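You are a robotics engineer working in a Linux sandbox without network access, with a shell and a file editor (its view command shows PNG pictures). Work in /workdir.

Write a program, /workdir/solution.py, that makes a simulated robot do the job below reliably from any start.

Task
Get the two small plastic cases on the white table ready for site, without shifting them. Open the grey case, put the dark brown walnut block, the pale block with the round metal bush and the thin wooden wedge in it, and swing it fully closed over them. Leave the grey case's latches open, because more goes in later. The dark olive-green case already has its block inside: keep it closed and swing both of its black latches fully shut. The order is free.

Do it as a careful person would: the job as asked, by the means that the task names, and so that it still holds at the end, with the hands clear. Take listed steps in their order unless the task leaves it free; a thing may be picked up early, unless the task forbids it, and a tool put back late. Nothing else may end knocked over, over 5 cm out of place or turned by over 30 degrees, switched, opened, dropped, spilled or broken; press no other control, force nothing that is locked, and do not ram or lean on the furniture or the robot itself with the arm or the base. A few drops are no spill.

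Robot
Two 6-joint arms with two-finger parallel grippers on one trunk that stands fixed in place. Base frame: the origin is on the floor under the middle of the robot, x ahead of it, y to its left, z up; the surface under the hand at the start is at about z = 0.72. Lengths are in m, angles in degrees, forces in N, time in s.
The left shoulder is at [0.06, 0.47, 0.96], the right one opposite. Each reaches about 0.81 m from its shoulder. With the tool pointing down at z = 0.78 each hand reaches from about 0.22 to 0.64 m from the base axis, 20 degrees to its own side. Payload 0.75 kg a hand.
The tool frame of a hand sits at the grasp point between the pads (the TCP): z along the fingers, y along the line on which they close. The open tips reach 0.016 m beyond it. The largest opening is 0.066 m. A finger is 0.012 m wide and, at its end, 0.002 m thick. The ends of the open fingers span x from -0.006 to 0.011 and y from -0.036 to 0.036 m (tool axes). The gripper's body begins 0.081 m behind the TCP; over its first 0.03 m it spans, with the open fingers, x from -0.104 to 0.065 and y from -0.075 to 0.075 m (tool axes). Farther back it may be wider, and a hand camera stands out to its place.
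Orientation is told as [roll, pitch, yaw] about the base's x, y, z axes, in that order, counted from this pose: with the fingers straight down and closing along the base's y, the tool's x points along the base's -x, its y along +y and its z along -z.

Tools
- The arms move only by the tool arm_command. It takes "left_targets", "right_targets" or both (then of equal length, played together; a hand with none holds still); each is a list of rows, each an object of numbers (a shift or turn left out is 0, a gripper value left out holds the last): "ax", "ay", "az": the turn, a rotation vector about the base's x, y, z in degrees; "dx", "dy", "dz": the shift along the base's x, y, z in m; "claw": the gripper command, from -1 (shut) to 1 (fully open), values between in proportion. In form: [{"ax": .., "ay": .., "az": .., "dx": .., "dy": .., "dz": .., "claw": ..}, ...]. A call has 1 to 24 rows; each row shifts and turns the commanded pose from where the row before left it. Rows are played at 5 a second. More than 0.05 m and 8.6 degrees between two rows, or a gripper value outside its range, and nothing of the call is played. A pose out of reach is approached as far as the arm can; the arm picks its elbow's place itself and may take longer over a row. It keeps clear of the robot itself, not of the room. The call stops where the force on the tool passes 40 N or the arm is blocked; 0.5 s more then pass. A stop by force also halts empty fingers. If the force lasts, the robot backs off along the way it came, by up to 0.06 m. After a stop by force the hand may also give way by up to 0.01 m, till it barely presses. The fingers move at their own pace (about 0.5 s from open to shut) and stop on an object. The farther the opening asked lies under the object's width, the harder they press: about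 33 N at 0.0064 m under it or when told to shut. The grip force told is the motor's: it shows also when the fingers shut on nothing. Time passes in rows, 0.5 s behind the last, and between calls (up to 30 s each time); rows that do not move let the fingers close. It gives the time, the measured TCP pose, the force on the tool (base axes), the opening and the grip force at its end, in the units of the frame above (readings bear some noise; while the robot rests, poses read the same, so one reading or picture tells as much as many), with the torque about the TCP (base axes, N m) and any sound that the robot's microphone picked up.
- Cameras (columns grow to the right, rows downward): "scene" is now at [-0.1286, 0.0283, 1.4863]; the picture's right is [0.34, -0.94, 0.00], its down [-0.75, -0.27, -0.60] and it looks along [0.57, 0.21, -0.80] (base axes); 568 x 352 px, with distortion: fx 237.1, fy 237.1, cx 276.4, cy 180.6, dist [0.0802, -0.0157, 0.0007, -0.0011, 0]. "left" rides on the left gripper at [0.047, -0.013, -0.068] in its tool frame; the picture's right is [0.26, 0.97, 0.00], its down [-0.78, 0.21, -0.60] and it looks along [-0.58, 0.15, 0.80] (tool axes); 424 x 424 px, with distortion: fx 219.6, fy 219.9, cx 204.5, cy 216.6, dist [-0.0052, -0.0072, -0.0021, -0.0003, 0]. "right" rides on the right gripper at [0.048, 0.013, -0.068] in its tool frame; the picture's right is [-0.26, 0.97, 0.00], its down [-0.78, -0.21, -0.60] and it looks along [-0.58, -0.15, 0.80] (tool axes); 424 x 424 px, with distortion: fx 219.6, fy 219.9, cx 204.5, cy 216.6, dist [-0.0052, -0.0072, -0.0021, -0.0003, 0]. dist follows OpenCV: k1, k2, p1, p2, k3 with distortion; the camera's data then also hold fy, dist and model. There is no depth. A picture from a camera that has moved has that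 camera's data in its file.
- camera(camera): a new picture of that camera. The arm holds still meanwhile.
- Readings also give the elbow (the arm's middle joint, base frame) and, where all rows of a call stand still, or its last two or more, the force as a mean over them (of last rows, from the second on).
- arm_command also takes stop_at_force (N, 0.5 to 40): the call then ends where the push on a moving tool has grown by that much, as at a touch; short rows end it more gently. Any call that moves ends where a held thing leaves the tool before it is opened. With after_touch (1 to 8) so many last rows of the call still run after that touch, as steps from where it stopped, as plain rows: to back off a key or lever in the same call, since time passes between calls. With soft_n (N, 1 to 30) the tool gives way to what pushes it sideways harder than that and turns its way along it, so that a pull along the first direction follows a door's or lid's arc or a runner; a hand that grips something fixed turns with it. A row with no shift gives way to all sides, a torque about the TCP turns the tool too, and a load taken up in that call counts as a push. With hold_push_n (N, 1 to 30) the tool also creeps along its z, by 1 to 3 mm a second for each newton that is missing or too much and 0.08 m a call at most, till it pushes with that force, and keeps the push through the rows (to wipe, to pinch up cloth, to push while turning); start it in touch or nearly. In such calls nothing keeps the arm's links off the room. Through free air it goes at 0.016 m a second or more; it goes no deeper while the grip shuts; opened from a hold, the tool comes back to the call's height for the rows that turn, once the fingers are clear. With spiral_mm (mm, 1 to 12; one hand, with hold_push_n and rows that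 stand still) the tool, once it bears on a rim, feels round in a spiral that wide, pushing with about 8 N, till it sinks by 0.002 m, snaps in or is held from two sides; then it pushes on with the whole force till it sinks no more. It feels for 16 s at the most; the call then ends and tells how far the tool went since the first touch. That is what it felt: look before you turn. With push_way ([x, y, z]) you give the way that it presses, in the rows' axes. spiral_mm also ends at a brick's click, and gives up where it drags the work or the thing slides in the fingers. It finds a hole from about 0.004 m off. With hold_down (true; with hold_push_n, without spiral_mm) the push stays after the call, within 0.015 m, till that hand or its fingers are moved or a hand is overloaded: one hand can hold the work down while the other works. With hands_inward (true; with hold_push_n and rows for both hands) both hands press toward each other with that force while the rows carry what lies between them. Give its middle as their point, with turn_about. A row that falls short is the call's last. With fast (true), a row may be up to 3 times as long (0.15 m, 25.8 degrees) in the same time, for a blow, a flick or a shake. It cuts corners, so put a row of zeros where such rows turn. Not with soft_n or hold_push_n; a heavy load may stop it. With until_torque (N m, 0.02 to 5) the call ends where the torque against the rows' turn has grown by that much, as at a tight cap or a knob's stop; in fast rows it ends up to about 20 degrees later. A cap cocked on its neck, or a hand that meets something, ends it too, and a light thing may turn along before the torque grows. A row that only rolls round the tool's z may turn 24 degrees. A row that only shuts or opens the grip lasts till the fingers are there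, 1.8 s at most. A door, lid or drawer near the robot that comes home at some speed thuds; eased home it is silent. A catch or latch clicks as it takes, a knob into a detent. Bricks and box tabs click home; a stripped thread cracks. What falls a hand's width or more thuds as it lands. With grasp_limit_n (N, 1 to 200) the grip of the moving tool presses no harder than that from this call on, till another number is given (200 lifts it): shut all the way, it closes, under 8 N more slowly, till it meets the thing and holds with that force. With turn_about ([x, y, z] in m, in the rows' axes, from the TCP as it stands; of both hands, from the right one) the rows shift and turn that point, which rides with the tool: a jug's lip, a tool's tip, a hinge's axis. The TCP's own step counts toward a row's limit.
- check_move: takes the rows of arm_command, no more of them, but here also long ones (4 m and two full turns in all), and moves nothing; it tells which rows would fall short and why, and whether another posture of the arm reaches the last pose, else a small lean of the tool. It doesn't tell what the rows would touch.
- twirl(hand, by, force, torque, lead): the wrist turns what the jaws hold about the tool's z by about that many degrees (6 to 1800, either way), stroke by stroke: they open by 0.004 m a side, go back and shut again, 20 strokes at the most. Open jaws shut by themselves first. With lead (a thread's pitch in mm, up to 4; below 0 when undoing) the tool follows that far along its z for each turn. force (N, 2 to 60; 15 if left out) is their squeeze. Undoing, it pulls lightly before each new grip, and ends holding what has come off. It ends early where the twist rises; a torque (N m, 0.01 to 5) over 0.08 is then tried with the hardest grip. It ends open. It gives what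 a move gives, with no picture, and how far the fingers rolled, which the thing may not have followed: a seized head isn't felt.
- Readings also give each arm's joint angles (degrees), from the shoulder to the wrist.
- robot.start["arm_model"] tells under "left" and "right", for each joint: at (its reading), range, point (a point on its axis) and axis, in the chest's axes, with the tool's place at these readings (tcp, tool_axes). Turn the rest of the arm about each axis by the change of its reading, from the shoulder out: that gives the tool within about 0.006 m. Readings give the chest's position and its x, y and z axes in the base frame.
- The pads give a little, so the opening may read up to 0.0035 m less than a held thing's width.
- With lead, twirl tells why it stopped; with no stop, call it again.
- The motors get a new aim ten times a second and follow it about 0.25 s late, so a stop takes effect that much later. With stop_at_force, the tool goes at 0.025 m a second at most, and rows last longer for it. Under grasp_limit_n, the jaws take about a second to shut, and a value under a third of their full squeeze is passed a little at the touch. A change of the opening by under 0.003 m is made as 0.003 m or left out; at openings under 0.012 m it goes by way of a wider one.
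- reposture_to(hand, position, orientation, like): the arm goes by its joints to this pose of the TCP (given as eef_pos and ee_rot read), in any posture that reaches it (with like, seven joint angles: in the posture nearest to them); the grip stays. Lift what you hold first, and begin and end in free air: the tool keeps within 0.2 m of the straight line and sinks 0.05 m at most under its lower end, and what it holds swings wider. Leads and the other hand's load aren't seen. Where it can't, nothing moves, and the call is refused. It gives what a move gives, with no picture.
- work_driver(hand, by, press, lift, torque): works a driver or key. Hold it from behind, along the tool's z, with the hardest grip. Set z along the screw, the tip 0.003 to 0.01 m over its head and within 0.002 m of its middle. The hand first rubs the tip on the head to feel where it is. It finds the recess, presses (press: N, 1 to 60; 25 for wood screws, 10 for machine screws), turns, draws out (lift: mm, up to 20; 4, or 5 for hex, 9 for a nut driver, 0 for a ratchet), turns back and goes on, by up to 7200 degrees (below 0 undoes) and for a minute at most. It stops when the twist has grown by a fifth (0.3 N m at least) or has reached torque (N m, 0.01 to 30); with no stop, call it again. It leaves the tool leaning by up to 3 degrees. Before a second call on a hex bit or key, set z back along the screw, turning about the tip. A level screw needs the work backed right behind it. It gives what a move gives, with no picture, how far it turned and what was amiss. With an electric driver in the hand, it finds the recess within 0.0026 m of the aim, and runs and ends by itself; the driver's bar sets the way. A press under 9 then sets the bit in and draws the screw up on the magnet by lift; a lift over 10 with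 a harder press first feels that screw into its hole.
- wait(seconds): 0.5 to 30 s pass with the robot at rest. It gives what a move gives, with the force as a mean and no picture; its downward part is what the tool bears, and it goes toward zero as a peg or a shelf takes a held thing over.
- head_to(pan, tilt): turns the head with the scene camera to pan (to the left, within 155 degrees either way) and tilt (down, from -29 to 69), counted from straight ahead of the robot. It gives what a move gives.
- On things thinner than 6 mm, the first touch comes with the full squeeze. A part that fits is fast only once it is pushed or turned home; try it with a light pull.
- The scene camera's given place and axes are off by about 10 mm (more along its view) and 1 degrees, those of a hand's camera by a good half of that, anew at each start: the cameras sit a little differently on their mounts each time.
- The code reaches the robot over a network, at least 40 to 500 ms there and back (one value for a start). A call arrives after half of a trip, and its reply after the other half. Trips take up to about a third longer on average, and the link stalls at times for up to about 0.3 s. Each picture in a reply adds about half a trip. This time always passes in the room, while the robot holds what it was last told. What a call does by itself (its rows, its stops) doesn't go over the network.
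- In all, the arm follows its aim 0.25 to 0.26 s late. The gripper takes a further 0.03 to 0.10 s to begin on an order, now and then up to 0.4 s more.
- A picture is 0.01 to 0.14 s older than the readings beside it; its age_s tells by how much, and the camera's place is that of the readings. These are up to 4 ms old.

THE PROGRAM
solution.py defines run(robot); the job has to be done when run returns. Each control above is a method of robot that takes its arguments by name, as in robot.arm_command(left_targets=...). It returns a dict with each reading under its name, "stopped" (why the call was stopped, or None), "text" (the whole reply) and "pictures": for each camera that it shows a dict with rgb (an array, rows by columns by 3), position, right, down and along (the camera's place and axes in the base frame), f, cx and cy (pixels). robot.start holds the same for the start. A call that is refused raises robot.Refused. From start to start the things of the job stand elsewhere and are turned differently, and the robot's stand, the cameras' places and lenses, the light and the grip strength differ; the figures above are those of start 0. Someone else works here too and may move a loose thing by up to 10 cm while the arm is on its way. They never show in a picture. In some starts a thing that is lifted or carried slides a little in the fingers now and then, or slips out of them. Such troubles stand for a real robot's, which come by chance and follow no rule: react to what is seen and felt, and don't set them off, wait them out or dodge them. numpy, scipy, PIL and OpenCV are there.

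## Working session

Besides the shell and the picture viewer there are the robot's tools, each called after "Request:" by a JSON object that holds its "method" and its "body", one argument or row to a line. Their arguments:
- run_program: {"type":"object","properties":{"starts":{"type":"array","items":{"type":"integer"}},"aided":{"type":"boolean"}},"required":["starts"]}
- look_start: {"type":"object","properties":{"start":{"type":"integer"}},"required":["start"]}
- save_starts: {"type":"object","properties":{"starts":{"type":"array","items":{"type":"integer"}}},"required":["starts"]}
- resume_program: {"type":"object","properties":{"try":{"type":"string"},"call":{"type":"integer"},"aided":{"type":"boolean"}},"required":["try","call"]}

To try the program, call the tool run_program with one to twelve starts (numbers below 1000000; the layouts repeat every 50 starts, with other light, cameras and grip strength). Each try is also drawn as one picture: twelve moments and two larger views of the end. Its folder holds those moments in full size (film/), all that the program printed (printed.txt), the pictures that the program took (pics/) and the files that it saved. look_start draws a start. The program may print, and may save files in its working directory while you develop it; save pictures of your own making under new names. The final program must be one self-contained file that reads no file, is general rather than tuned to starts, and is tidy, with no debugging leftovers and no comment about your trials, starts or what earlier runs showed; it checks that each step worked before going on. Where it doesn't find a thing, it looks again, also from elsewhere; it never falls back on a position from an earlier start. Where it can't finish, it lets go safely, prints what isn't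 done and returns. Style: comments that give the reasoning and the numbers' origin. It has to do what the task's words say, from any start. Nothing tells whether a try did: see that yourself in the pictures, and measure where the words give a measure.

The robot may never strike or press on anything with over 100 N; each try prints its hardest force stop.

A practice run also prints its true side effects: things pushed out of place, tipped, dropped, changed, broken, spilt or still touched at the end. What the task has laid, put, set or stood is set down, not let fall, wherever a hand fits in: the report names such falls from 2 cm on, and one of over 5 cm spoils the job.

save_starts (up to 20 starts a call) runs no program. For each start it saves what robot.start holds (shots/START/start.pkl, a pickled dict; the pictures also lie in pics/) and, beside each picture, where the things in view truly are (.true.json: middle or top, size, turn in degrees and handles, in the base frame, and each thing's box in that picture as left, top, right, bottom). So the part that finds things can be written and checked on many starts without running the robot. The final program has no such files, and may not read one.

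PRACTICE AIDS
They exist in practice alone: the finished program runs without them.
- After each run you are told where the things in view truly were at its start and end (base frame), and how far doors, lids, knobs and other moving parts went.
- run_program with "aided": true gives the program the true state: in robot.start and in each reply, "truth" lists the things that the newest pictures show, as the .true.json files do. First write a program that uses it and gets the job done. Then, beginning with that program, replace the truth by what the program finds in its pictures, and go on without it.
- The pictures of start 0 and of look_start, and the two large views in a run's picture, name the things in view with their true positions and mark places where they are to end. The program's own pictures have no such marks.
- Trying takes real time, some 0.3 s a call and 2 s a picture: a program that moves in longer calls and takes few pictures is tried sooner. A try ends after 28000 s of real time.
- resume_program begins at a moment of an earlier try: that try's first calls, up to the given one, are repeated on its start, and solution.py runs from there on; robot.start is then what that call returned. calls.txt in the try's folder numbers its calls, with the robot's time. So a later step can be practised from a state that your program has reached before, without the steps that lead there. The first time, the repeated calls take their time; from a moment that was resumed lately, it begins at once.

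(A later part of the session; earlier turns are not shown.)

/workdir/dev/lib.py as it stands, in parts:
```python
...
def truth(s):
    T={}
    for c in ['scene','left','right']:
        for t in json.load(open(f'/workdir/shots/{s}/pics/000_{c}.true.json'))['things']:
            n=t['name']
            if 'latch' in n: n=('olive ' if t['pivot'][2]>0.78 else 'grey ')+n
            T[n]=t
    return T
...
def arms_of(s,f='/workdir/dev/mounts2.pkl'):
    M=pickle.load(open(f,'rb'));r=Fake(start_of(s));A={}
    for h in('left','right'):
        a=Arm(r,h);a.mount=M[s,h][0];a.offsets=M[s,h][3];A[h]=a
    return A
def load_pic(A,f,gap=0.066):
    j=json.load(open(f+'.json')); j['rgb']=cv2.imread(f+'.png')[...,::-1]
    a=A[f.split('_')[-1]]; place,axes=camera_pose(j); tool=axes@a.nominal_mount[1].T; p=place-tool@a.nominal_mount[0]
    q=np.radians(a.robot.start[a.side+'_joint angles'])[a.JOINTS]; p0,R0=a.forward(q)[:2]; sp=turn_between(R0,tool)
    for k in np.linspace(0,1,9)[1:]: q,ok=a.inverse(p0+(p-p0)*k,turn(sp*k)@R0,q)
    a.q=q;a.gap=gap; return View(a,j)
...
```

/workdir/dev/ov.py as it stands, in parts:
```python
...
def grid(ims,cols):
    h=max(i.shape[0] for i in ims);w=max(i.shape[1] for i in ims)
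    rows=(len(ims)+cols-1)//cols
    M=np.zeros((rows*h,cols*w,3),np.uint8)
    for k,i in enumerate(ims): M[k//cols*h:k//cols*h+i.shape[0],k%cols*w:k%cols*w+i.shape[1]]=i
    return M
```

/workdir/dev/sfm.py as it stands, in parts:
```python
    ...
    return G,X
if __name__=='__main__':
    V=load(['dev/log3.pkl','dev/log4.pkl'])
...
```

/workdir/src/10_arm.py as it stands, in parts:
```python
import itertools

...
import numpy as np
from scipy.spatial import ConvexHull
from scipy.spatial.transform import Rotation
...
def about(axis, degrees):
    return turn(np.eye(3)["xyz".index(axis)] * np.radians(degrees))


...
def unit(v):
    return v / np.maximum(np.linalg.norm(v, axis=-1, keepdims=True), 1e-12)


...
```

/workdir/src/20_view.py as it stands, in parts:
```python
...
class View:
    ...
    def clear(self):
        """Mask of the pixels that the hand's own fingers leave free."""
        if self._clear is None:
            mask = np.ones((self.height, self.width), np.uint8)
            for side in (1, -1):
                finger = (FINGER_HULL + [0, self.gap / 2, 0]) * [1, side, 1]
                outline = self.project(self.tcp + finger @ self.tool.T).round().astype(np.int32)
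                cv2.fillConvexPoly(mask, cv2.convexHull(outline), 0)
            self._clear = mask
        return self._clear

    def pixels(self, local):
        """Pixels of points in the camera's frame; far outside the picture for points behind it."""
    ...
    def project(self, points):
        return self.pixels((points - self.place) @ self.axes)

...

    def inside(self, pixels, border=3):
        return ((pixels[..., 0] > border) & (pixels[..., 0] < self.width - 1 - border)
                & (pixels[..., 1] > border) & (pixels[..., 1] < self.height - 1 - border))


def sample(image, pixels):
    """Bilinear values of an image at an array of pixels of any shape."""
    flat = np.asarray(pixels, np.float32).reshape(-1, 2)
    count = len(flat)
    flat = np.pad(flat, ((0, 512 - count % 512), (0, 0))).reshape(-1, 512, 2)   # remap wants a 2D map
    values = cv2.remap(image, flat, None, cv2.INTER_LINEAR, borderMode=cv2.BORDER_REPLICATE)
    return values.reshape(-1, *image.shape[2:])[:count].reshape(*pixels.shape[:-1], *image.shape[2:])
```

View /workdir/dev/m1.png

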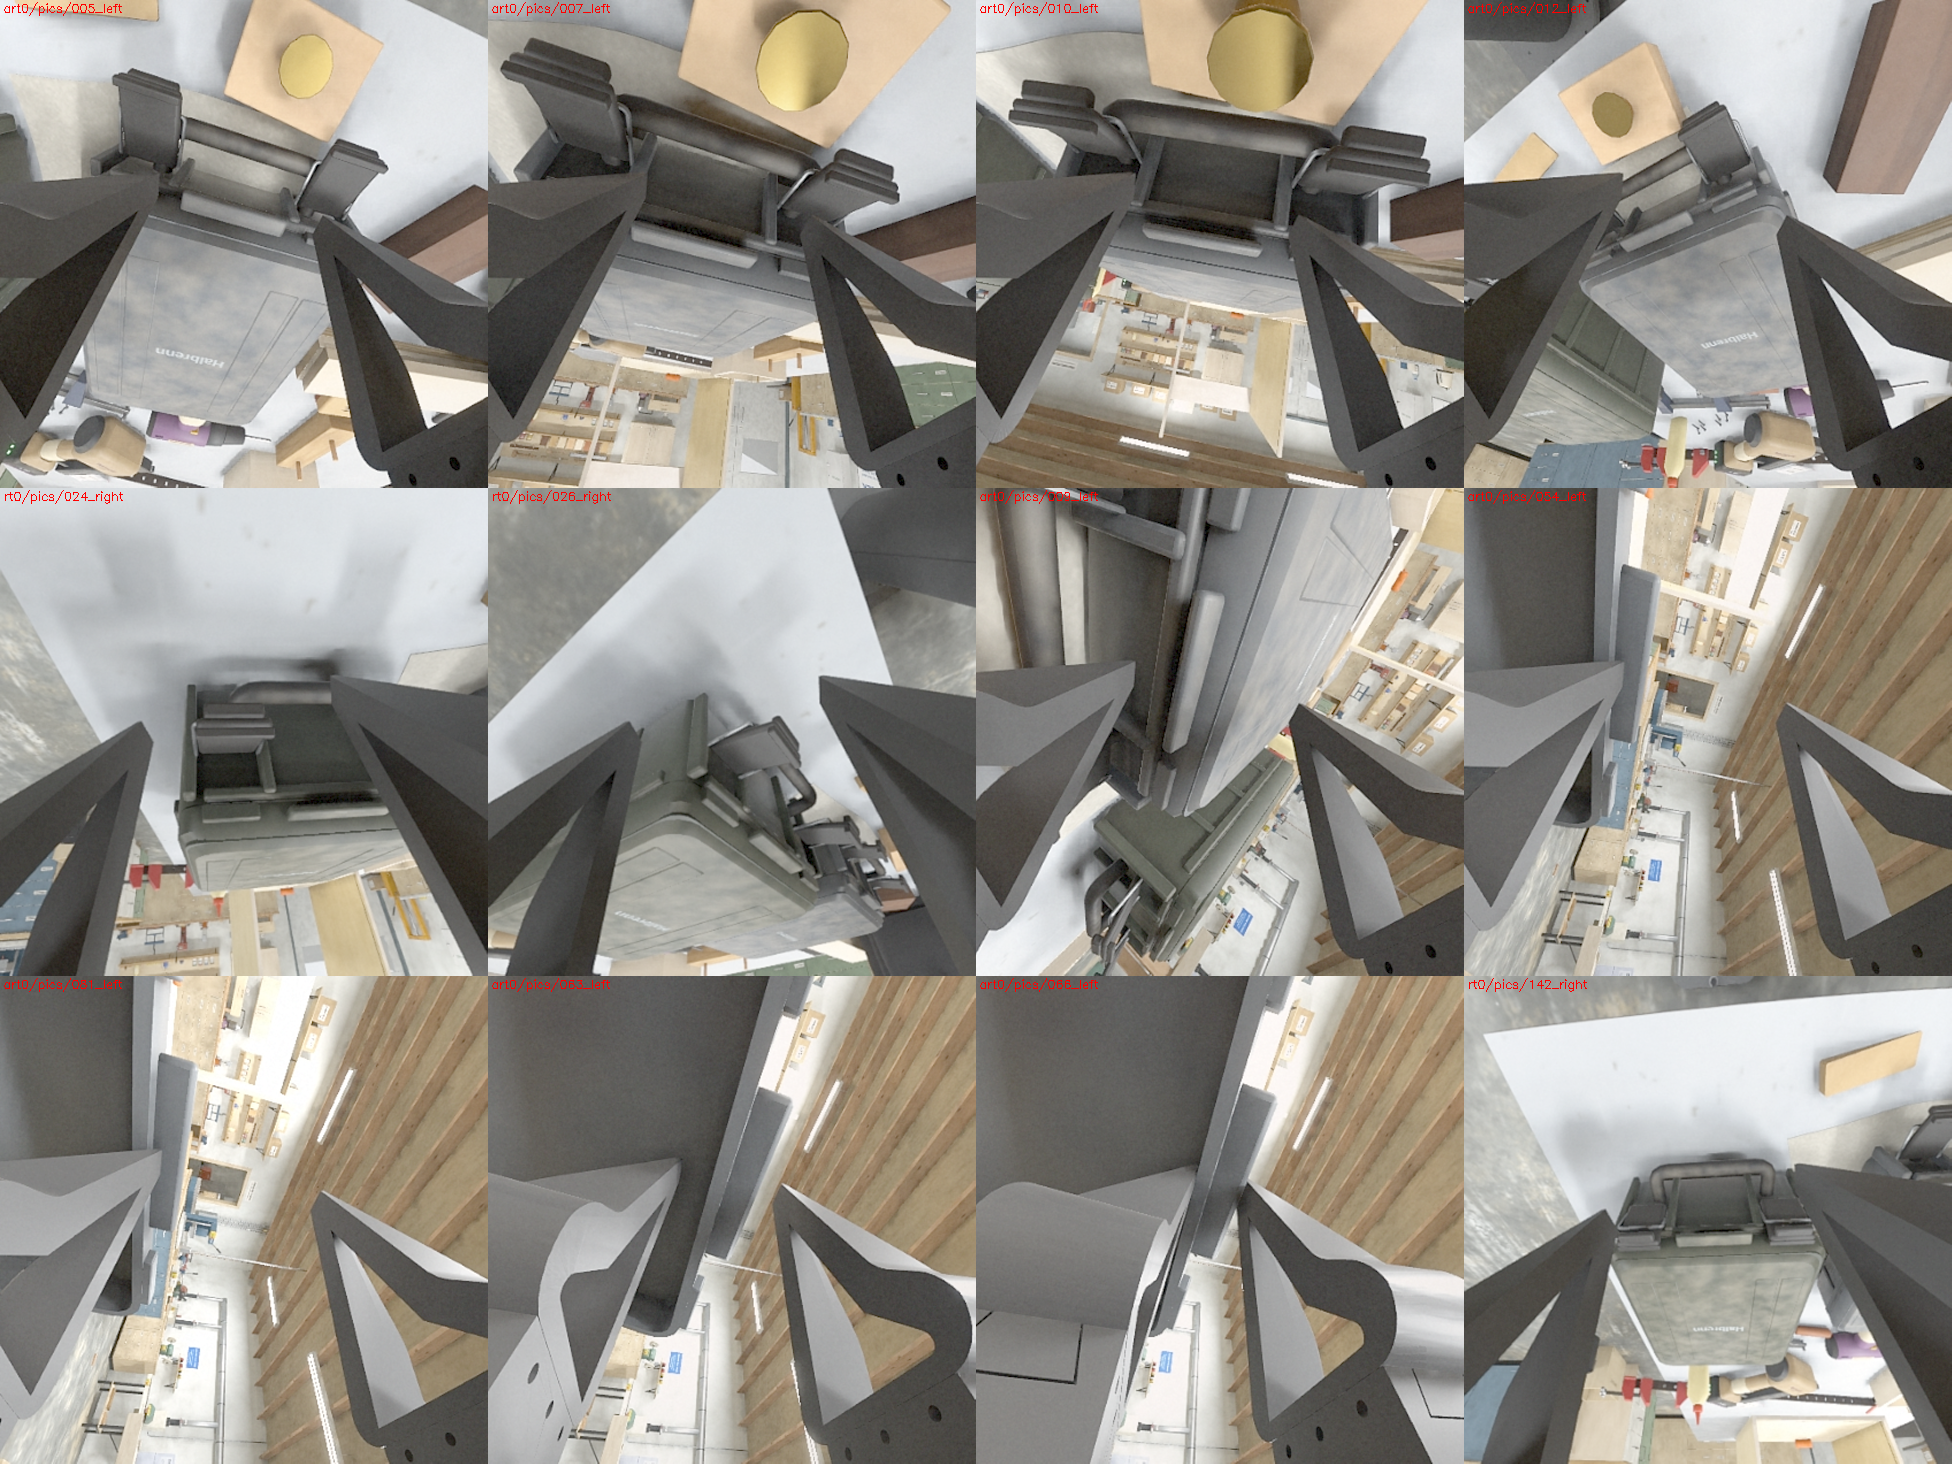

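```bash
cd /workdir; cat > src/30_shapes.py <<'E'


# ---------------------------------------------------------------- shapes

class Solid:
    """A convex body: its corners, its faces' planes, and points along its edges."""

    def __init__(self, corners, spacing=0.005):
        self.corners = np.array(corners, float)
        hull = ConvexHull(self.corners)
        self.planes = np.unique(hull.equations.round(6), axis=0)
        edges = []
        for face, neighbours in enumerate(hull.neighbors):
            for other in neighbours[neighbours > face]:
                normals = hull.equations[[face, other], :3]
                if normals[0] @ normals[1] < 0.999:
                    a, b = self.corners[np.intersect1d(hull.simplices[face], hull.simplices[other])]
                    count = int(np.ceil(np.linalg.norm(b - a) / spacing))
                    edges += [(a + (b - a) * (k + 0.5) / count, unit(b - a), *normals) for k in range(count)]
        self.points = np.array(edges)[:, 0]
        self.ways = np.array(edges)[:, 1:]      # for each point: along its edge, and its two faces' normals

    def moved(self, place, axes=np.eye(3)):
        other = copy.copy(self)
        other.corners, other.points = place + self.corners @ axes.T, place + self.points @ axes.T
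        other.ways = self.ways @ axes.T
        normals = self.planes[:, :3] @ axes.T
        other.planes = np.c_[normals, self.planes[:, 3] - normals @ place]
        return other

    def distance(self, points):
        """How far points lie outside (a little too small near edges; below zero inside)."""
        return (points @ self.planes[:, :3].T + self.planes[:, 3]).max(-1)

    def hides(self, points, eye):
        """Whether the straight way from each point to the eye runs through this body."""
        outside = points @ self.planes[:, :3].T + self.planes[:, 3] + 0.0005
        change = (eye - points) @ self.planes[:, :3].T
        crossing = -outside / np.where(np.abs(change) < 1e-9, 1e-9, change)
        enters = np.where(change < 0, crossing, 0).max(-1).clip(0)
        leaves = np.where(change >= 0, crossing, 1).min(-1).clip(None, 1)
        return enters < leaves


def box(x, y, z, spacing=0.005):
    """A box from its three ranges in mm."""
    return Solid(np.array(list(itertools.product(x, y, z))) / 1000, spacing)


def moved(solids, place, axes=np.eye(3)):
    return [solid.moved(place, axes) for solid in solids]


def clearance(these, those):
    """The smallest distance between two groups of solids, counted up to 0.03 m."""
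    least = 0.03
    for a in these:
        low, high = a.corners.min(0), a.corners.max(0)
        for b in those:
            if max((b.corners.min(0) - high).max(), (low - b.corners.max(0)).max()) < least:
                least = min(least, a.distance(b.points).min(), b.distance(a.points).min())
    return least


def ring(x, y, radius, z):
    """Corners of a level rectangle with rounded corners; all in mm, the result in m."""
    return [np.array([x[i] + sx * radius * (np.cos(a) - 1), y[j] + sy * radius * (np.sin(a) - 1), z]) / 1000
            for i, sx in enumerate((-1, 1)) for j, sy in enumerate((-1, 1)) for a in np.radians([0, 30, 60, 90])]


def hand(gap):
    """The hand in its tool frame: the task's figures, and the fingers' taper as seen from the other hand."""
    half = 500 * gap
    finger = np.array([[x, half + y, z] for xs, thick, z in (((-2, 9), 2, 16), ((-26, 27), 25, -45), ((-26, 27), 26, -81))
                       for x in xs for y in (0, thick)]) / 1000
    return [Solid(finger), Solid(finger * [1, -1, 1]), box((-28, 28), (-76, 76), (-105, -80), 0.01),
            box((25, 66), (-30, 30), (-100, -66), 0.01), box((-122, -28), (-45, 45), (-146, -92), 0.01),
            box((-40, 40), (-40, 40), (-235, -105), 0.01)]


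# The two cases are one make, with bodies of different depth. They were measured in close pictures.
# Their frame lies in the middle of the hinge: x from the latches to the hinge, z up.
LID = [Solid(ring((-280, 0), (-100, 100), 20, 0) + ring((-280, 0), (-100, 100), 20, 33)
             + ring((-274, -6), (-94, 94), 14, 40), 0.008),
       box((-291, -278), (-35, 35), (6, 13))]
LATCH = [box((-4, 3), (-20, 20), (-4, 51)), box((-9, -3), (-17, 17), (45, 55))]      # upright, about its pivot
LATCH_PIVOTS = np.array([[-0.2915, 0.0705, -0.038], [-0.2915, -0.0705, -0.038]])
LATCH_OPEN = 70
E
sed -i 's/^import itertools/import copy\nimport itertools/' src/10_arm.py
cat > dev/t15.py <<'E'
exec(open('/workdir/dev/lib.py').read())
# ortho mean images at chosen planes in the hinge frame, from many calibrated close views
A=arms_of(0)
H=np.array([0.683,0.2545,0.795]);Rz=about('z',0.35)
fs=sys.argv[1:]
ims=[]
def rect(v,P): 
    im=sample(v.rgb,v.project(H+P@Rz.T))[...,::-1]; return np.ascontiguousarray((255*(im/255.)**0.5).astype(np.uint8))
for f in fs:
    v=load_pic(A,f); print(f,((v.place-H)@Rz).round(3))
E
python3 dev/t15.py $(ls runs/004_start0/pics/*_left.png runs/004_start0/pics/*_right.png runs/003_start0/pics/*t.png | sed 's/.png//') | awk '{printf "%s %s %s %s %s | ", substr($1,6,3) substr($1,21),$2,$3,$4,$5}'
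```

```text
003/000_left [-0.355 0.008 0.3 ] | 003/000_right [-0.386 -0.327 0.281]  | 003/002_left [-0.395 -0.014 0.231]  | 003/005_left [-0.36 -0.014 0.16 ] | 003/007_left [-0.406 -0.01 0.083]  | 003/010_left [-0.426 0.016 0.055]  | 003/012_left [-0.365 0.101 0.186]  | 003/014_left [-0.273 0.215 0.183]  | 003/017_left [-0.268 0.241 0.098]  | 003/019_left [-0.378 0.151 0.278]  | 003/021_right [-0.381 -0.284 0.193]  | 003/024_right [-0.432 -0.378 0.101]  | 003/026_right [-0.356 -0.477 0.149]  | 003/028_right [-0.317 -0.525 0.05 ] | 004/000_left [-0.355 0.008 0.3 ] | 004/000_right [-0.386 -0.327 0.281]  | 004/002_left [-0.433 0.167 0.275]  | 004/004_left [-0.406 0.17 0.163]  | 004/008_left [-0.406 0.17 0.162]  | 004/011_left [-0.406 0.17 0.162]  | 004/015_left [-0.405 0.17 0.162]  | 004/018_left [-0.405 0.17 0.161]  | 004/022_left [-0.405 0.171 0.161]  | 004/024_left [-0.435 0.172 0.272]  | 004/026_right [-0.442 -0.264 0.26 ] | 004/028_right [-0.417 -0.262 0.186]  | 004/032_right [-0.416 -0.262 0.187]  | 004/035_right [-0.416 -0.262 0.187]  | 004/039_right [-0.416 -0.262 0.184]  | 004/042_right [-0.416 -0.262 0.184]  | 004/046_right [-0.415 -0.262 0.184]  | 004/048_right [-0.44 -0.261 0.24 ] | 004/050_right [-0.383 -0.449 0.273]  | 004/053_left [-0.376 -0.016 0.298]  | 004/055_left [-0.314 -0.012 0.3 ] | 004/057_left [-0.243 -0.01 0.298]  | 004/059_left [-0.269 -0.013 0.217]  | 004/062_left [-0.27 -0.012 0.184]  | 004/064_left [-0.333 -0.007 0.163]  | 004/066_left [-0.387 -0.005 0.16 ] | 004/068_left [-0.44 -0.002 0.151]  | 004/071_left [-0.45 0.002 0.099]  | 004/073_left [-0.472 0.006 0.068]  | 004/075_left [-0.434 -0.049 0.118]  | 004/077_left [-0.397 -0.124 0.148]  | 004/080_left [-0.357 -0.158 0.188]  | 004/082_left [-0.351 -0.049 0.205]  | 004/085_left [-0.398 0.087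 0.141]  | 004/087_left [-0.358 0.141 0.135]  | 004/089_left [-0.303 0.196 0.135]  | 004/092_left [-0.259 0.172 0.21 ] | 004/094_left [-0.259 0.156 0.294]  | 004/096_left [-0.353 0.095 0.371]  | 004/099_left [-0.379 -0.098 0.347]  | 004/101_left [-0.371 0.08 0.344]  | 004/103_right [-0.383 -0.29 0.3 ] | 004/105_right [-0.379 -0.29 0.3 ] | 004/108_right [-0.38 -0.289 0.203]  | 004/110_right [-0.455 -0.295 0.177]  | 004/112_right [-0.528 -0.299 0.149]  | 004/114_right [-0.558 -0.302 0.098]  | 004/117_right [-0.561 -0.315 0.076]  | 004/119_right [-0.524 -0.389 0.112]  | 004/121_right [-0.479 -0.457 0.14 ] | 004/124_right [-0.391 -0.481 0.193]  | 004/126_right [-0.38 -0.464 0.295]  | 004/128_right [-0.476 -0.212 0.243]  | 004/131_right [-0.477 -0.548 0.341]  | 
```

```bash
cd /workdir; cat >> src/30_shapes.py <<'E'
FLOOR = -0.068                              # of the grey case
INSIDE = np.array([[-0.271, -0.015], [-0.093, 0.093]])


class Case:
    """A case where it stands, with the angles (degrees) of its lid and latches."""

    def __init__(self, name, depth):
        self.name, self.depth = name, depth / 1000
        self.state = np.zeros(4)                # the hinge's place, and the yaw in degrees
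        self.lid, self.latches = 0.0, [LATCH_OPEN] * 2
        deep = (-depth, -1)
        self.walls = [box((-280, -271), (-100, 100), deep, 0.008), box((-15, 0), (-100, 100), deep, 0.008),
                      box((-280, 0), (93, 100), deep, 0.008), box((-280, 0), (-100, -93), deep, 0.008)]
        self.block = [box((-280, 0), (-100, 100), deep, 0.008)]
        self.front = [box((-324, -314), (-50, 50), (-50, -40))]
        for side in (1, -1):
            self.front += [box((-320, -280), (45 * side, 55 * side), (-50, -40)),
                           box((-294, -280), (38 * side, 43 * side), (-depth, -3)),
                           box((-294, -280), (98 * side, 103 * side), (-depth, -3))]

    @property
    def frame(self):
        return self.state[:3], about("z", self.state[3])

    def at(self, point):
        place, axes = self.frame
        return place + axes @ point

    def lid_solids(self):
        place, axes = self.frame
        return moved(LID, place, axes @ about("y", self.lid))

    def latch_solids(self, which):
        return moved(LATCH, self.at(LATCH_PIVOTS[which]), self.frame[1] @ about("y", -self.latches[which]))

    def solids(self):
        body = self.walls if self.lid > 30 else self.block
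        return self.lid_solids() + self.latch_solids(0) + self.latch_solids(1) + moved(body + self.front, *self.frame)
E
cat > src/50_find.py <<'E'


# ---------------------------------------------------------------- fitting shapes to pictures

def visible_edges(view, solids, others):
    """Which of the solids' edge points show in a view, and which of these lie on an outline."""
    points, ways = np.vstack([s.points for s in solids]), np.vstack([s.ways for s in solids])
    facing = np.einsum("nkj,nj->nk", ways[:, 1:], view.place - points) > 0
    outline = facing[:, 0] != facing[:, 1]
    crease = facing.all(1) & ((ways[:, 1] * ways[:, 2]).sum(1) < 0.5)
    shown = (outline | crease) & view.sees(points)
    for solid in solids + others:
        shown[shown] = ~solid.hides(points[shown], view.place)
    return shown, outline
E
python3 - <<'E'
s=open('/workdir/src/20_view.py').read()
s=s.replace('''    def inside(self, pixels, border=3):
        return ((pixels[..., 0] > border) & (pixels[..., 0] < self.width - 1 - border)
                & (pixels[..., 1] > border) & (pixels[..., 1] < self.height - 1 - border))
''','''    def sees(self, points):
        """Whether points lie within the picture and clear of the hand's own fingers."""
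        return sample(self.clear, self.project(points)) > 0
''')
s=s.replace('''            mask = np.ones((self.height, self.width), np.uint8)
''','''            mask = np.pad(np.ones((self.height - 6, self.width - 6), np.uint8), 3)
''')
open('/workdir/src/20_view.py','w').write(s)
E
cat >> dev/lib.py <<'E'
def dots(v,solids,others=[],S=3,gamma=0.5,im=None,col=(0,0,255)):
    if im is None:
        im=cv2.resize(v.rgb[...,::-1],None,fx=S,fy=S,interpolation=cv2.INTER_CUBIC); im=(255*(im/255.)**gamma).astype(np.uint8)
    sh,ol=visible_edges(v,solids,others); P=np.vstack([s.points for s in solids])
    for p,o in zip((v.project(P[sh])+.5)*S-.5,ol[sh]): cv2.circle(im,tuple((p*16).round().astype(int).tolist()),18,col if o else (0,255,0),-1,cv2.LINE_AA,4)
    return im
def crop_to(im,v,P,S,size):
    c=((v.project(P).mean(0))*S).astype(int); x=np.clip(c[0]-size[0]//2,0,im.shape[1]-size[0]); y=np.clip(c[1]-size[1]//2,0,im.shape[0]-size[1]); return im[y:y+size[1],x:x+size[0]]
def true_case(s,grey=True):
    T=truth(s); c=Case('grey',74) if grey else Case('olive',113); pre='grey ' if grey else 'olive '
    h=np.array(T['pull jig case lid' if grey else 'hinge jig case lid']['pivot']); l=np.array(T[pre+'left latch']['pivot']); r=np.array(T[pre+'right latch']['pivot']); m=(l+r)/2
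    yaw=np.degrees(np.arctan2(h[1]-m[1],h[0]-m[0])); c.state=np.r_[h,yaw]; return c
E
cat > dev/t15.py <<'E'
exec(open('/workdir/dev/lib.py').read())
A=arms_of(0); g=true_case(0); o=true_case(0,False); print(g.state,o.state)
ims=[]
for f in ['064_left','068_left','087_left','057_left','110_right','124_right']:
    v=load_pic(A,'runs/004_start0/pics/'+f); im=dots(v,g.solids()+o.solids())
    c=g if 'left' in f else o
    ims.append(crop_to(im,v,c.at([-0.28,0,-0.02])[None],3,(660,640)))
cv2.imwrite('dev/m1.png',grid(ims,3))
E
python3 dev/t15.py
```

```text
[0.683      0.256      0.795      0.49137543] [ 0.693      -0.04        0.833       0.09844626]
```

View /workdir/dev/m1.png

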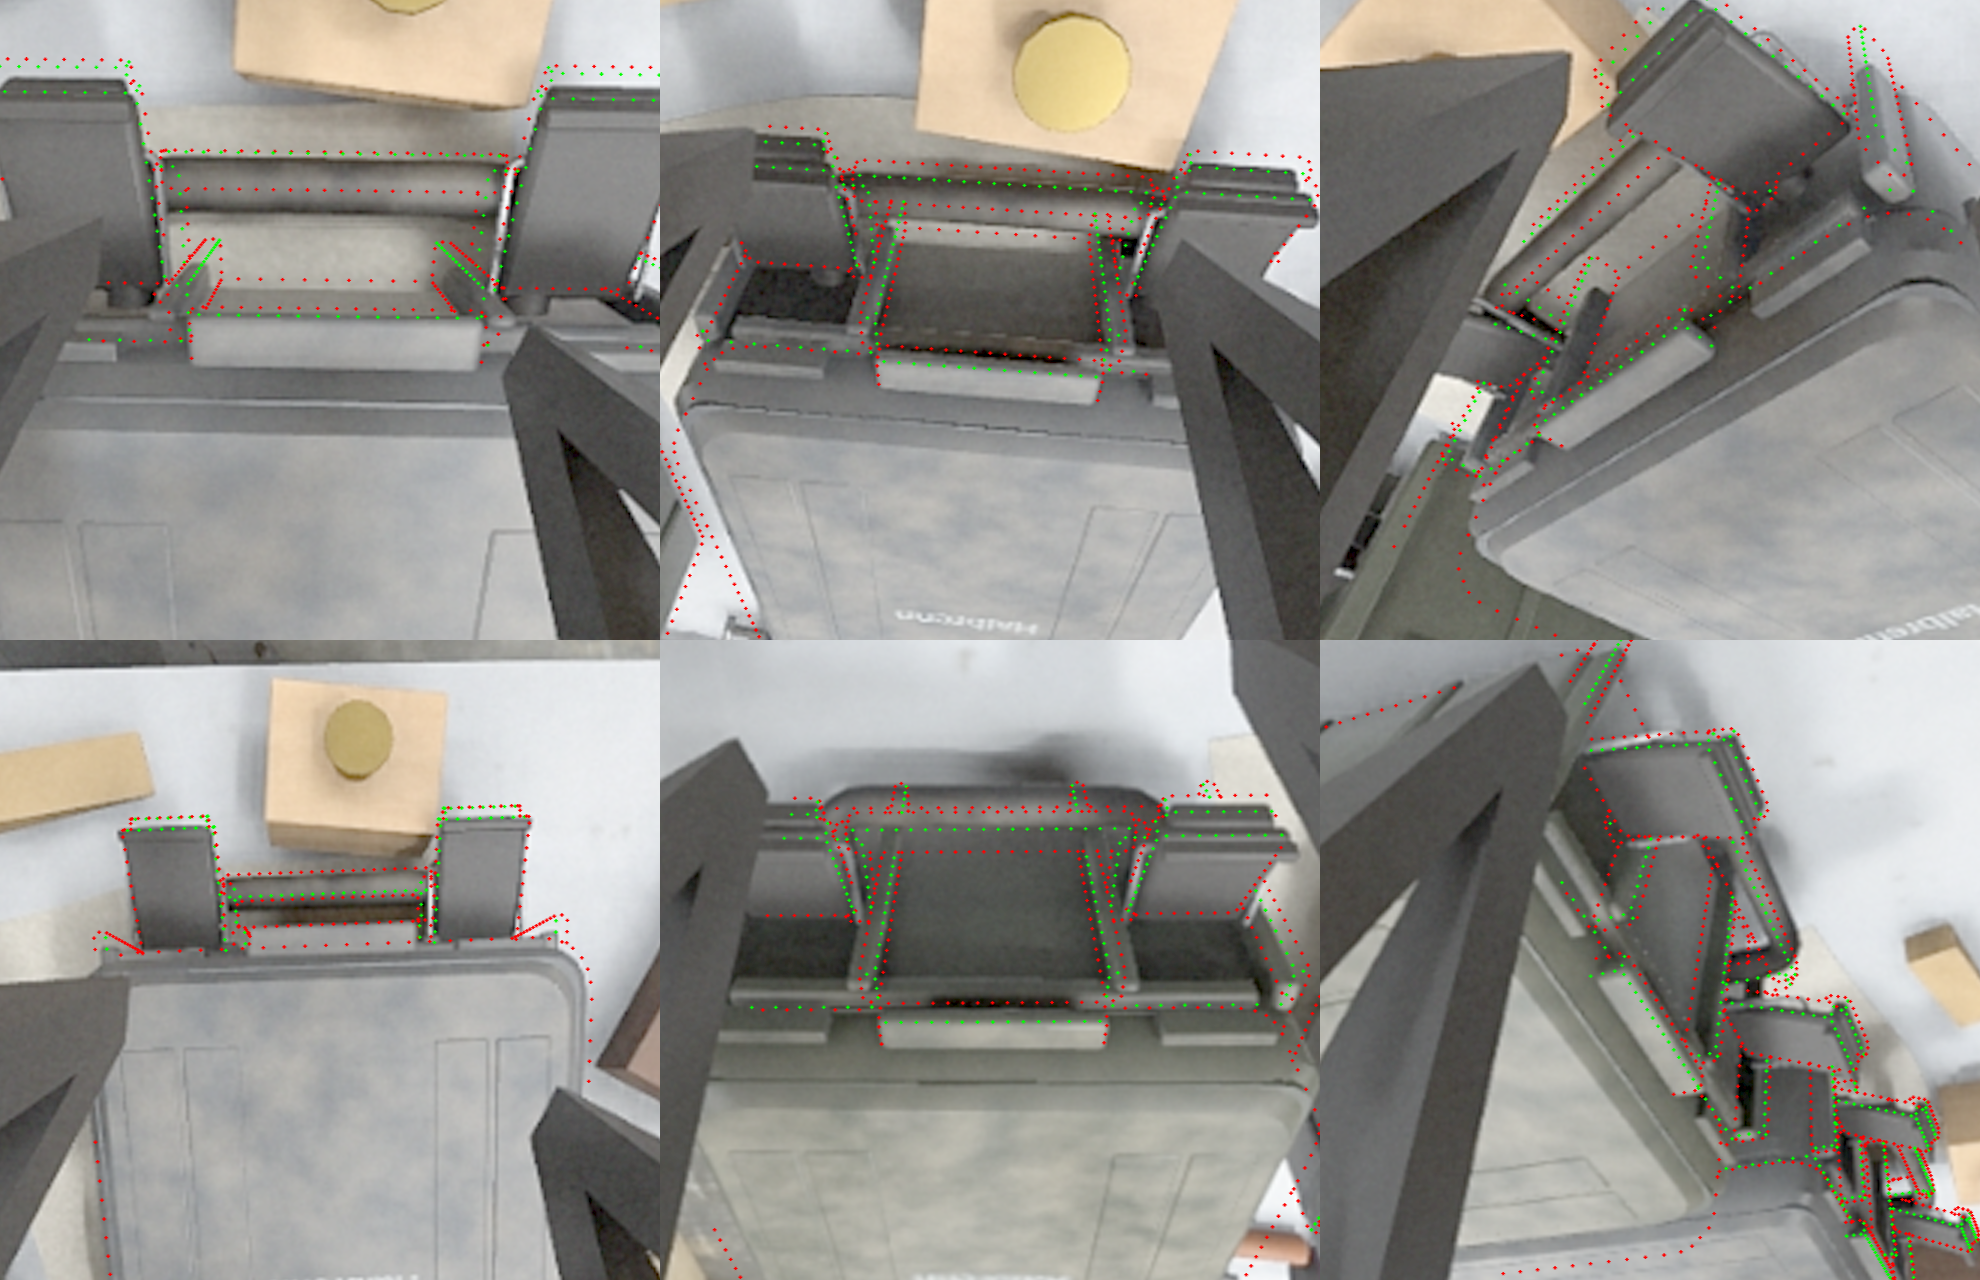

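```bash
cd /workdir; cat >> src/50_find.py <<'E'


def all_points(solids):
    return np.vstack([solid.points for solid in solids])


def edge_probes(view, solids, others):
    """For the edge points that show: their index, pixel, the way across the edge there, and a weight."""
    shown, outline = visible_edges(view, solids, others)
    index = np.flatnonzero(shown)
    points, ways = all_points(solids)[index], np.vstack([s.ways[:, 0] for s in solids])[index]
    pixels = view.project(points)
    along = view.project(points + 0.005 * ways) - pixels
    # An edge that is far off or seen end-on tells less, and a crease is fainter than an outline.
    weight = np.minimum(np.linalg.norm(along, axis=1) / 5, 1) * np.where(outline[index], 1, 0.5)
    return index, pixels, unit(along)[:, ::-1] * [1, -1], weight


def edge_profiles(view, pixels, across, reach):
    """How much like an edge the picture is at each half pixel on a line across each edge point (0 to 1)."""
    line = pixels[:, None] + across[:, None] * np.arange(-reach - 1, reach + 1.1, 0.5)[:, None]
    along = 1.5 * across[:, None, ::-1] * [1, -1]
    # Taking the mean along the edge first weakens grain, and edges that run another way.
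    values = sum(sample(view.image, line + k * along) for k in (-1, 0, 1)) / 3
    step = np.linalg.norm(values[:, 4:] - values[:, :-4], axis=-1)
    peak = np.maximum(step - gaussian_filter1d(step, 5, axis=1, mode="nearest"), 0)
    return peak / (peak + 0.04)


def fit(views, shape, guess, spread, others=()):
    """The state near the guess at which the edges of shape(state) lie best on the pictures' edges.

    spread tells for each number of the state how far off it may be. Returns the state and the
    mean edge strength along the shape there, which is low when the thing isn't there.
    """
    state, spread, chance = np.array(guess, float), np.array(spread, float), np.random.default_rng(0)
    for scale in (1, 0.3):
        solids = shape(state)
        nudged = [all_points(shape(state + step)) for step in np.diag(0.05 * spread)]
        probes = [edge_probes(view, solids, list(others)) for view in views]
        weights = np.concatenate([probe[3] for probe in probes])
        if weights.sum() < 5:
            return state, 0.0
        # To first order a change of the state slides each point along its line across the edge.
        slopes = np.vstack([np.transpose([((view.project(p[index]) - pixels) * across).sum(1) / 0.05 for p in nudged])
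                            for view, (index, pixels, across, _) in zip(views, probes)])
        swing = np.linalg.norm(slopes, axis=1)
        reach = int(np.clip(2.5 * scale * np.percentile(swing, 80), 5, 50))
        profiles = np.vstack([edge_profiles(view, *probe[1:3], reach) for view, probe in zip(views, probes)])
        rows = np.arange(len(profiles))
        # Cross-entropy search: draw changes, keep the best, and narrow the draw and the blur together.
        change, cloud = np.zeros(len(state)), np.eye(len(state)) * scale ** 2
        for _ in range(7):
            blur = np.sqrt(np.median(((slopes @ cloud) * slopes).sum(1)))
            table = gaussian_filter1d(profiles, 0.5 + 0.4 * blur, axis=1, mode="constant")
            trials = chance.multivariate_normal(change, cloud, 400)
            cells = np.rint(2 * (trials @ slopes.T + reach)).astype(int).clip(0, 4 * reach)
            doubt = (((state - guess) / spread + trials) ** 2).sum(1)
            best = trials[np.argsort(-(table[rows, cells] @ weights) * (1 - 0.01 * doubt))[:16]]
            change, cloud = best.mean(0), 0.15 * cloud + np.atleast_2d(np.cov(best.T))
        state = state + change * spread
    cells = np.rint(2 * (slopes @ change + reach)).astype(int).clip(2, 4 * reach - 2)
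    strength = np.max([profiles[rows, cells + k] for k in range(-2, 3)], axis=0)
    return state, float(strength @ weights / weights.sum())
E
sed -i 's/^from scipy.spatial import ConvexHull/from scipy.ndimage import gaussian_filter1d\nfrom scipy.spatial import ConvexHull/' src/10_arm.py
cat > dev/t16.py <<'E'
exec(open('/workdir/dev/lib.py').read())
A=arms_of(0); g=true_case(0); o=true_case(0,False); g.state[1]=0.2555; g.state[3]=0.4
VL=[load_pic(A,f[:-4]) for f in sorted(glob.glob('runs/004_start0/pics/*_left.png')) if int(f[-12:-9])>50]
VR=[load_pic(A,f[:-4]) for f in sorted(glob.glob('runs/004_start0/pics/*_right.png')) if int(f[-13:-10])>48]
P=dict(lx=-280,lb=0,ly=100,lx1=-280,lb1=0,ly1=98,lr=18,lz=33,tx=-274,tb=-6,ty=92,tz=40,px=-291,py=35,pz0=6,pz1=13,
 a0=-4,a1=3,ay=20,az0=-4,az1=51,b0=-9,by=17,bz0=45,bz1=51,hx0=-324,hx1=-310,hz0=-52,hz1=-40,hy=45,
 rx=-294,rxb=-288,ry0=38,ry1=43,rz=-4,cx=-294,cxb=-288,cy0=96,cy1=101,cz=-4,wx=-280,wy=100,wxb=-278,wyb=96)
def model(P,c):
    p=type('o',(),P); d=-c.depth*1000
    lid=[Solid(ring((p.lx,p.lb),(-p.ly,p.ly),p.lr,0)+ring((p.lx1,p.lb1),(-p.ly1,p.ly1),p.lr,p.lz)+ring((p.tx,p.tb),(-p.ty,p.ty),p.lr-6,p.tz),0.008),box((p.px,-278),(-p.py,p.py),(p.pz0,p.pz1))]
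    la=[box((p.a0,p.a1),(-p.ay,p.ay),(p.az0,p.az1)),box((p.b0,-3),(-p.by,p.by),(p.bz0,p.bz1))]
    fr=[Solid([[(p.hx0+p.hx1)/2000+(p.hx1-p.hx0)/2000*np.cos(a),y/1000,(p.hz0+p.hz1)/2000+(p.hz1-p.hz0)/2000*np.sin(a)] for a in np.arange(8)*np.pi/4 for y in(-p.hy,p.hy)])]
    for s in(1,-1):
        fr+=[Solid(np.array([[x,y*s,z] for y in(p.ry0,p.ry1) for x,z in((p.rx,p.rz),(p.rxb,d),(-275,d),(-275,p.rz))])/1000),
             Solid(np.array([[x,y*s,z] for y in(p.cy0,p.cy1) for x,z in((p.cx,p.cz),(p.cxb,d),(-270,d),(-270,p.cz))])/1000)]
    fr+=[Solid(np.array([[x,y*s,z] for s in(1,-1) for x,y,z in((p.wx,p.wy,-1),(0,p.wy,-1),(p.wxb,p.wyb,d),(0,p.wyb,d))])/1000,0.008)]
    out=moved(lid+fr,*c.frame)
    for k in(0,1): out+=moved(la,c.at(LATCH_PIVOTS[k]),c.frame[1]@about('y',-70))
    return out
def score(P):
    tot=0
    for c,V,other in((g,VL,o),(o,VR,g)):
        S=model(P,c); O=moved(other.block,*other.frame)+other.lid_solids()[:1]
        for v in V:
            i,px,ac,w=edge_probes(v,S,O)
            if len(i): tot+=(edge_profiles(v,px,ac,4)[:,8]-0.15)@w
    return tot
if __name__=='__main__':
  t=time.time();best=score(P);print(best,time.time()-t)
  for steps_ in((-4,-2,2,4),(-2,-1,1,2),(-1,-.5,.5,1)):
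    for k in P:
        r=[(score({**P,k:P[k]+d}),d) for d in steps_]
        if max(r)[0]>best: best=max(r)[0];P[k]+=max(r)[1]
    print(round(best),P,flush=True)
  pickle.dump(P,open('/tmp/P.pkl','wb'))
E
python3 dev/t16.py
```

```text
863.4032853318087 0.18509340286254883
1771 {'lx': -276, 'lb': 0, 'ly': 104, 'lx1': -278, 'lb1': 0, 'ly1': 98, 'lr': 16, 'lz': 29, 'tx': -274, 'tb': -2, 'ty': 92, 'tz': 42, 'px': -289, 'py': 35, 'pz0': 8, 'pz1': 13, 'a0': 0, 'a1': 5, 'ay': 20, 'az0': -6, 'az1': 51, 'b0': -9, 'by': 15, 'bz0': 45, 'bz1': 51, 'hx0': -322, 'hx1': -306, 'hz0': -48, 'hz1': -36, 'hy': 49, 'rx': -290, 'rxb': -284, 'ry0': 40, 'ry1': 47, 'rz': -4, 'cx': -290, 'cxb': -284, 'cy0': 100, 'cy1': 101, 'cz': -4, 'wx': -280, 'wy': 96, 'wxb': -274, 'wyb': 100}Traceback (most recent call last):
  File "/workdir/dev/t16.py", line 32, in <module>
    r=[(score({**P,k:P[k]+d}),d) for d in steps_]
        ~~~~~^^^^^^^^^^^^^^^^
  File "/workdir/dev/t16.py", line 23, in score
    S=model(P,c); O=moved(other.block,*other.frame)+other.lid_solids()[:1]
  File "/workdir/dev/t16.py", line 15, in model
    Solid(np.array([[x,y*s,z] for y in(p.cy0,p.cy1) for x,z in((p.cx,p.cz),(p.cxb,d),(-270,d),(-270,p.cz))])/1000)]
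    ~~~~~^^^^^^^^^^^^^^^^^^^^^^^^^^^^^^^^^^^^^^^^^^^^^^^^^^^^^^^^^^^^^^^^^^^^^^^^^^^^^^^^^^^^^^^^^^^^^^^^^^^^^^^^^
  File "/workdir/src/30_shapes.py", line 10, in __init__
    hull = ConvexHull(self.corners)
  File "scipy/spatial/_qhull.pyx", line 2492, in scipy.spatial._qhull.ConvexHull.__init__
  File "scipy/spatial/_qhull.pyx", line 356, in scipy.spatial._qhull._Qhull.__init__
scipy.spatial._qhull.QhullError: QH6154 Qhull precision error: Initial simplex is flat (facet 1 is coplanar with the interior point)

While executing:  | qhull i Qt
Options selected for Qhull 2020.2.r 2020/08/31:
  run-id 1433219686  incidence  Qtriangulate  _pre-merge  _zero-centrum
  _max-width 0.07  Error-roundoff 3.8e-16  _one-merge 2.6e-15
  _near-inside 1.3e-14  Visible-distance 7.5e-16  U-max-coplanar 7.5e-16
  Width-outside 1.5e-15  _wide-facet 4.5e-15  _maxoutside 3e-15

The input to qhull appears to be less than 3 dimensional, or a
computation has overflowed.

Qhull could not construct a clearly convex simplex from points:
- p3(v4): -0.27   0.1 -0.004
- p1(v3): -0.29   0.1 -0.074
- p2(v2): -0.27   0.1 -0.074
- p0(v1): -0.29   0.1 -0.004

The center point is coplanar with a facet, or a vertex is coplanar
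with a neighboring facet.  The maximum round off error for
computing distances is 3.8e-16.  The center point, facets and distances
to the center point are as follows:

center point  -0.2785    0.101   -0.039

facet p1 p2 p0 distance=    0
facet p3 p2 p0 distance=    0
facet p3 p1 p0 distance=    0
facet p3 p1 p2 distance=    0

These points either have a maximum or minimum x-coordinate, or
they maximize the determinant for k coordinates.  Trial points
are first selected from points that maximize a coordinate.

The min and max coordinates for each dimension are:
  0:    -0.288  -2.225e-308  difference= 0.288
  1:     0.101     0.101  difference=    0
  2:    -0.074  -2.225e-308  difference= 0.074

If the input should be full dimensional, you have several options that
may determine an initial simplex:
  - use 'QJ'  to joggle the input and make it full dimensional
  - use 'QbB' to scale the points to the unit cube
  - use 'QR0' to randomly rotate the input for different maximum points
  - use 'Qs'  to search all points for the initial simplex
  - use 'En'  to specify a maximum roundoff error less than 3.8e-16.
  - trace execution with 'T3' to see the determinant for each point.

If the input is lower dimensional:
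  - use 'QJ' to joggle the input and make it full dimensional
  - use 'Qbk:0Bk:0' to delete coordinate k from the input.  You should
    pick the coordinate with the least range.  The hull will have the
    correct topology.
  - determine the flat containing the points, rotate the points
    into a coordinate plane, and delete the other coordinates.
  - add one or more points to make the input full dimensional.
```

```bash
cd /workdir; python3 - <<'E'
s=open('dev/t16.py').read()
s=s.replace("def score(P):\n    tot=0\n","def score(P):\n    tot=0\n    if P['cy1']-P['cy0']<4 or P['a1']-P['a0']<3 or P['ly']>101: return 0\n")
s=s.replace("if __name__","P.update({'lx': -280, 'ly1': 98, 'lr': 16, 'lz': 30, 'tx': -274, 'tb': -4, 'ty': 92, 'tz': 41, 'px': -290, 'py': 35, 'pz0': 7, 'pz1': 13, 'a0': -2, 'a1': 4, 'ay': 20, 'az0': -6, 'az1': 51, 'b0': -9, 'by': 15, 'bz0': 45, 'bz1': 51, 'hx0': -322, 'hx1': -306, 'hz0': -50, 'hz1': -36, 'hy': 49, 'rx': -290, 'rxb': -284, 'ry0': 40, 'ry1': 47, 'rz': -4, 'cx': -290, 'cxb': -284, 'cy0': 94, 'cy1': 101, 'cz': -4, 'wx': -278, 'wy': 96, 'wxb': -274, 'wyb': 94,'lx1':-278})\nif __name__")
s=s.replace("((-4,-2,2,4),(-2,-1,1,2),(-1,-.5,.5,1))","((-3,-1.5,1.5,3),(-2,-1,1,2),(-1,-.5,.5,1),(-1,-.5,.5,1))")
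s+='''
  ims=[]
  for f in ['064_left','068_left','087_left','094_left','110_right','124_right']:
    v=load_pic(A,'runs/004_start0/pics/'+f); im=dots(v,model(P,g)+model(P,o))
    c=g if 'left' in f else o
    ims.append(crop_to(im,v,c.at([-0.28,0,-0.02] if f!='094_left' else [-0.2,0.05,0])[None],3,(660,640)))
  cv2.imwrite('dev/m1.png',grid(ims,3))
'''
open('dev/t16.py','w').write(s)
E
python3 dev/t16.py | tail -1
```

```text
2130 {'lx': -279.5, 'lb': 1.5, 'ly': 95, 'lx1': -276.5, 'lb1': -7, 'ly1': 95, 'lr': 12.5, 'lz': 31.5, 'tx': -273.5, 'tb': -2.5, 'ty': 92, 'tz': 41, 'px': -290.0, 'py': 35, 'pz0': 8.5, 'pz1': 12.5, 'a0': 0.5, 'a1': 4.0, 'ay': 20.5, 'az0': -5.0, 'az1': 51, 'b0': -8.5, 'by': 15.5, 'bz0': 45.5, 'bz1': 51, 'hx0': -323, 'hx1': -306.5, 'hz0': -49.0, 'hz1': -34.5, 'hy': 51, 'rx': -287.5, 'rxb': -285.5, 'ry0': 41.0, 'ry1': 48.0, 'rz': -5, 'cx': -287.5, 'cxb': -286.5, 'cy0': 92.5, 'cy1': 101, 'cz': -4, 'wx': -274.5, 'wy': 93, 'wxb': -271, 'wyb': 90}
```

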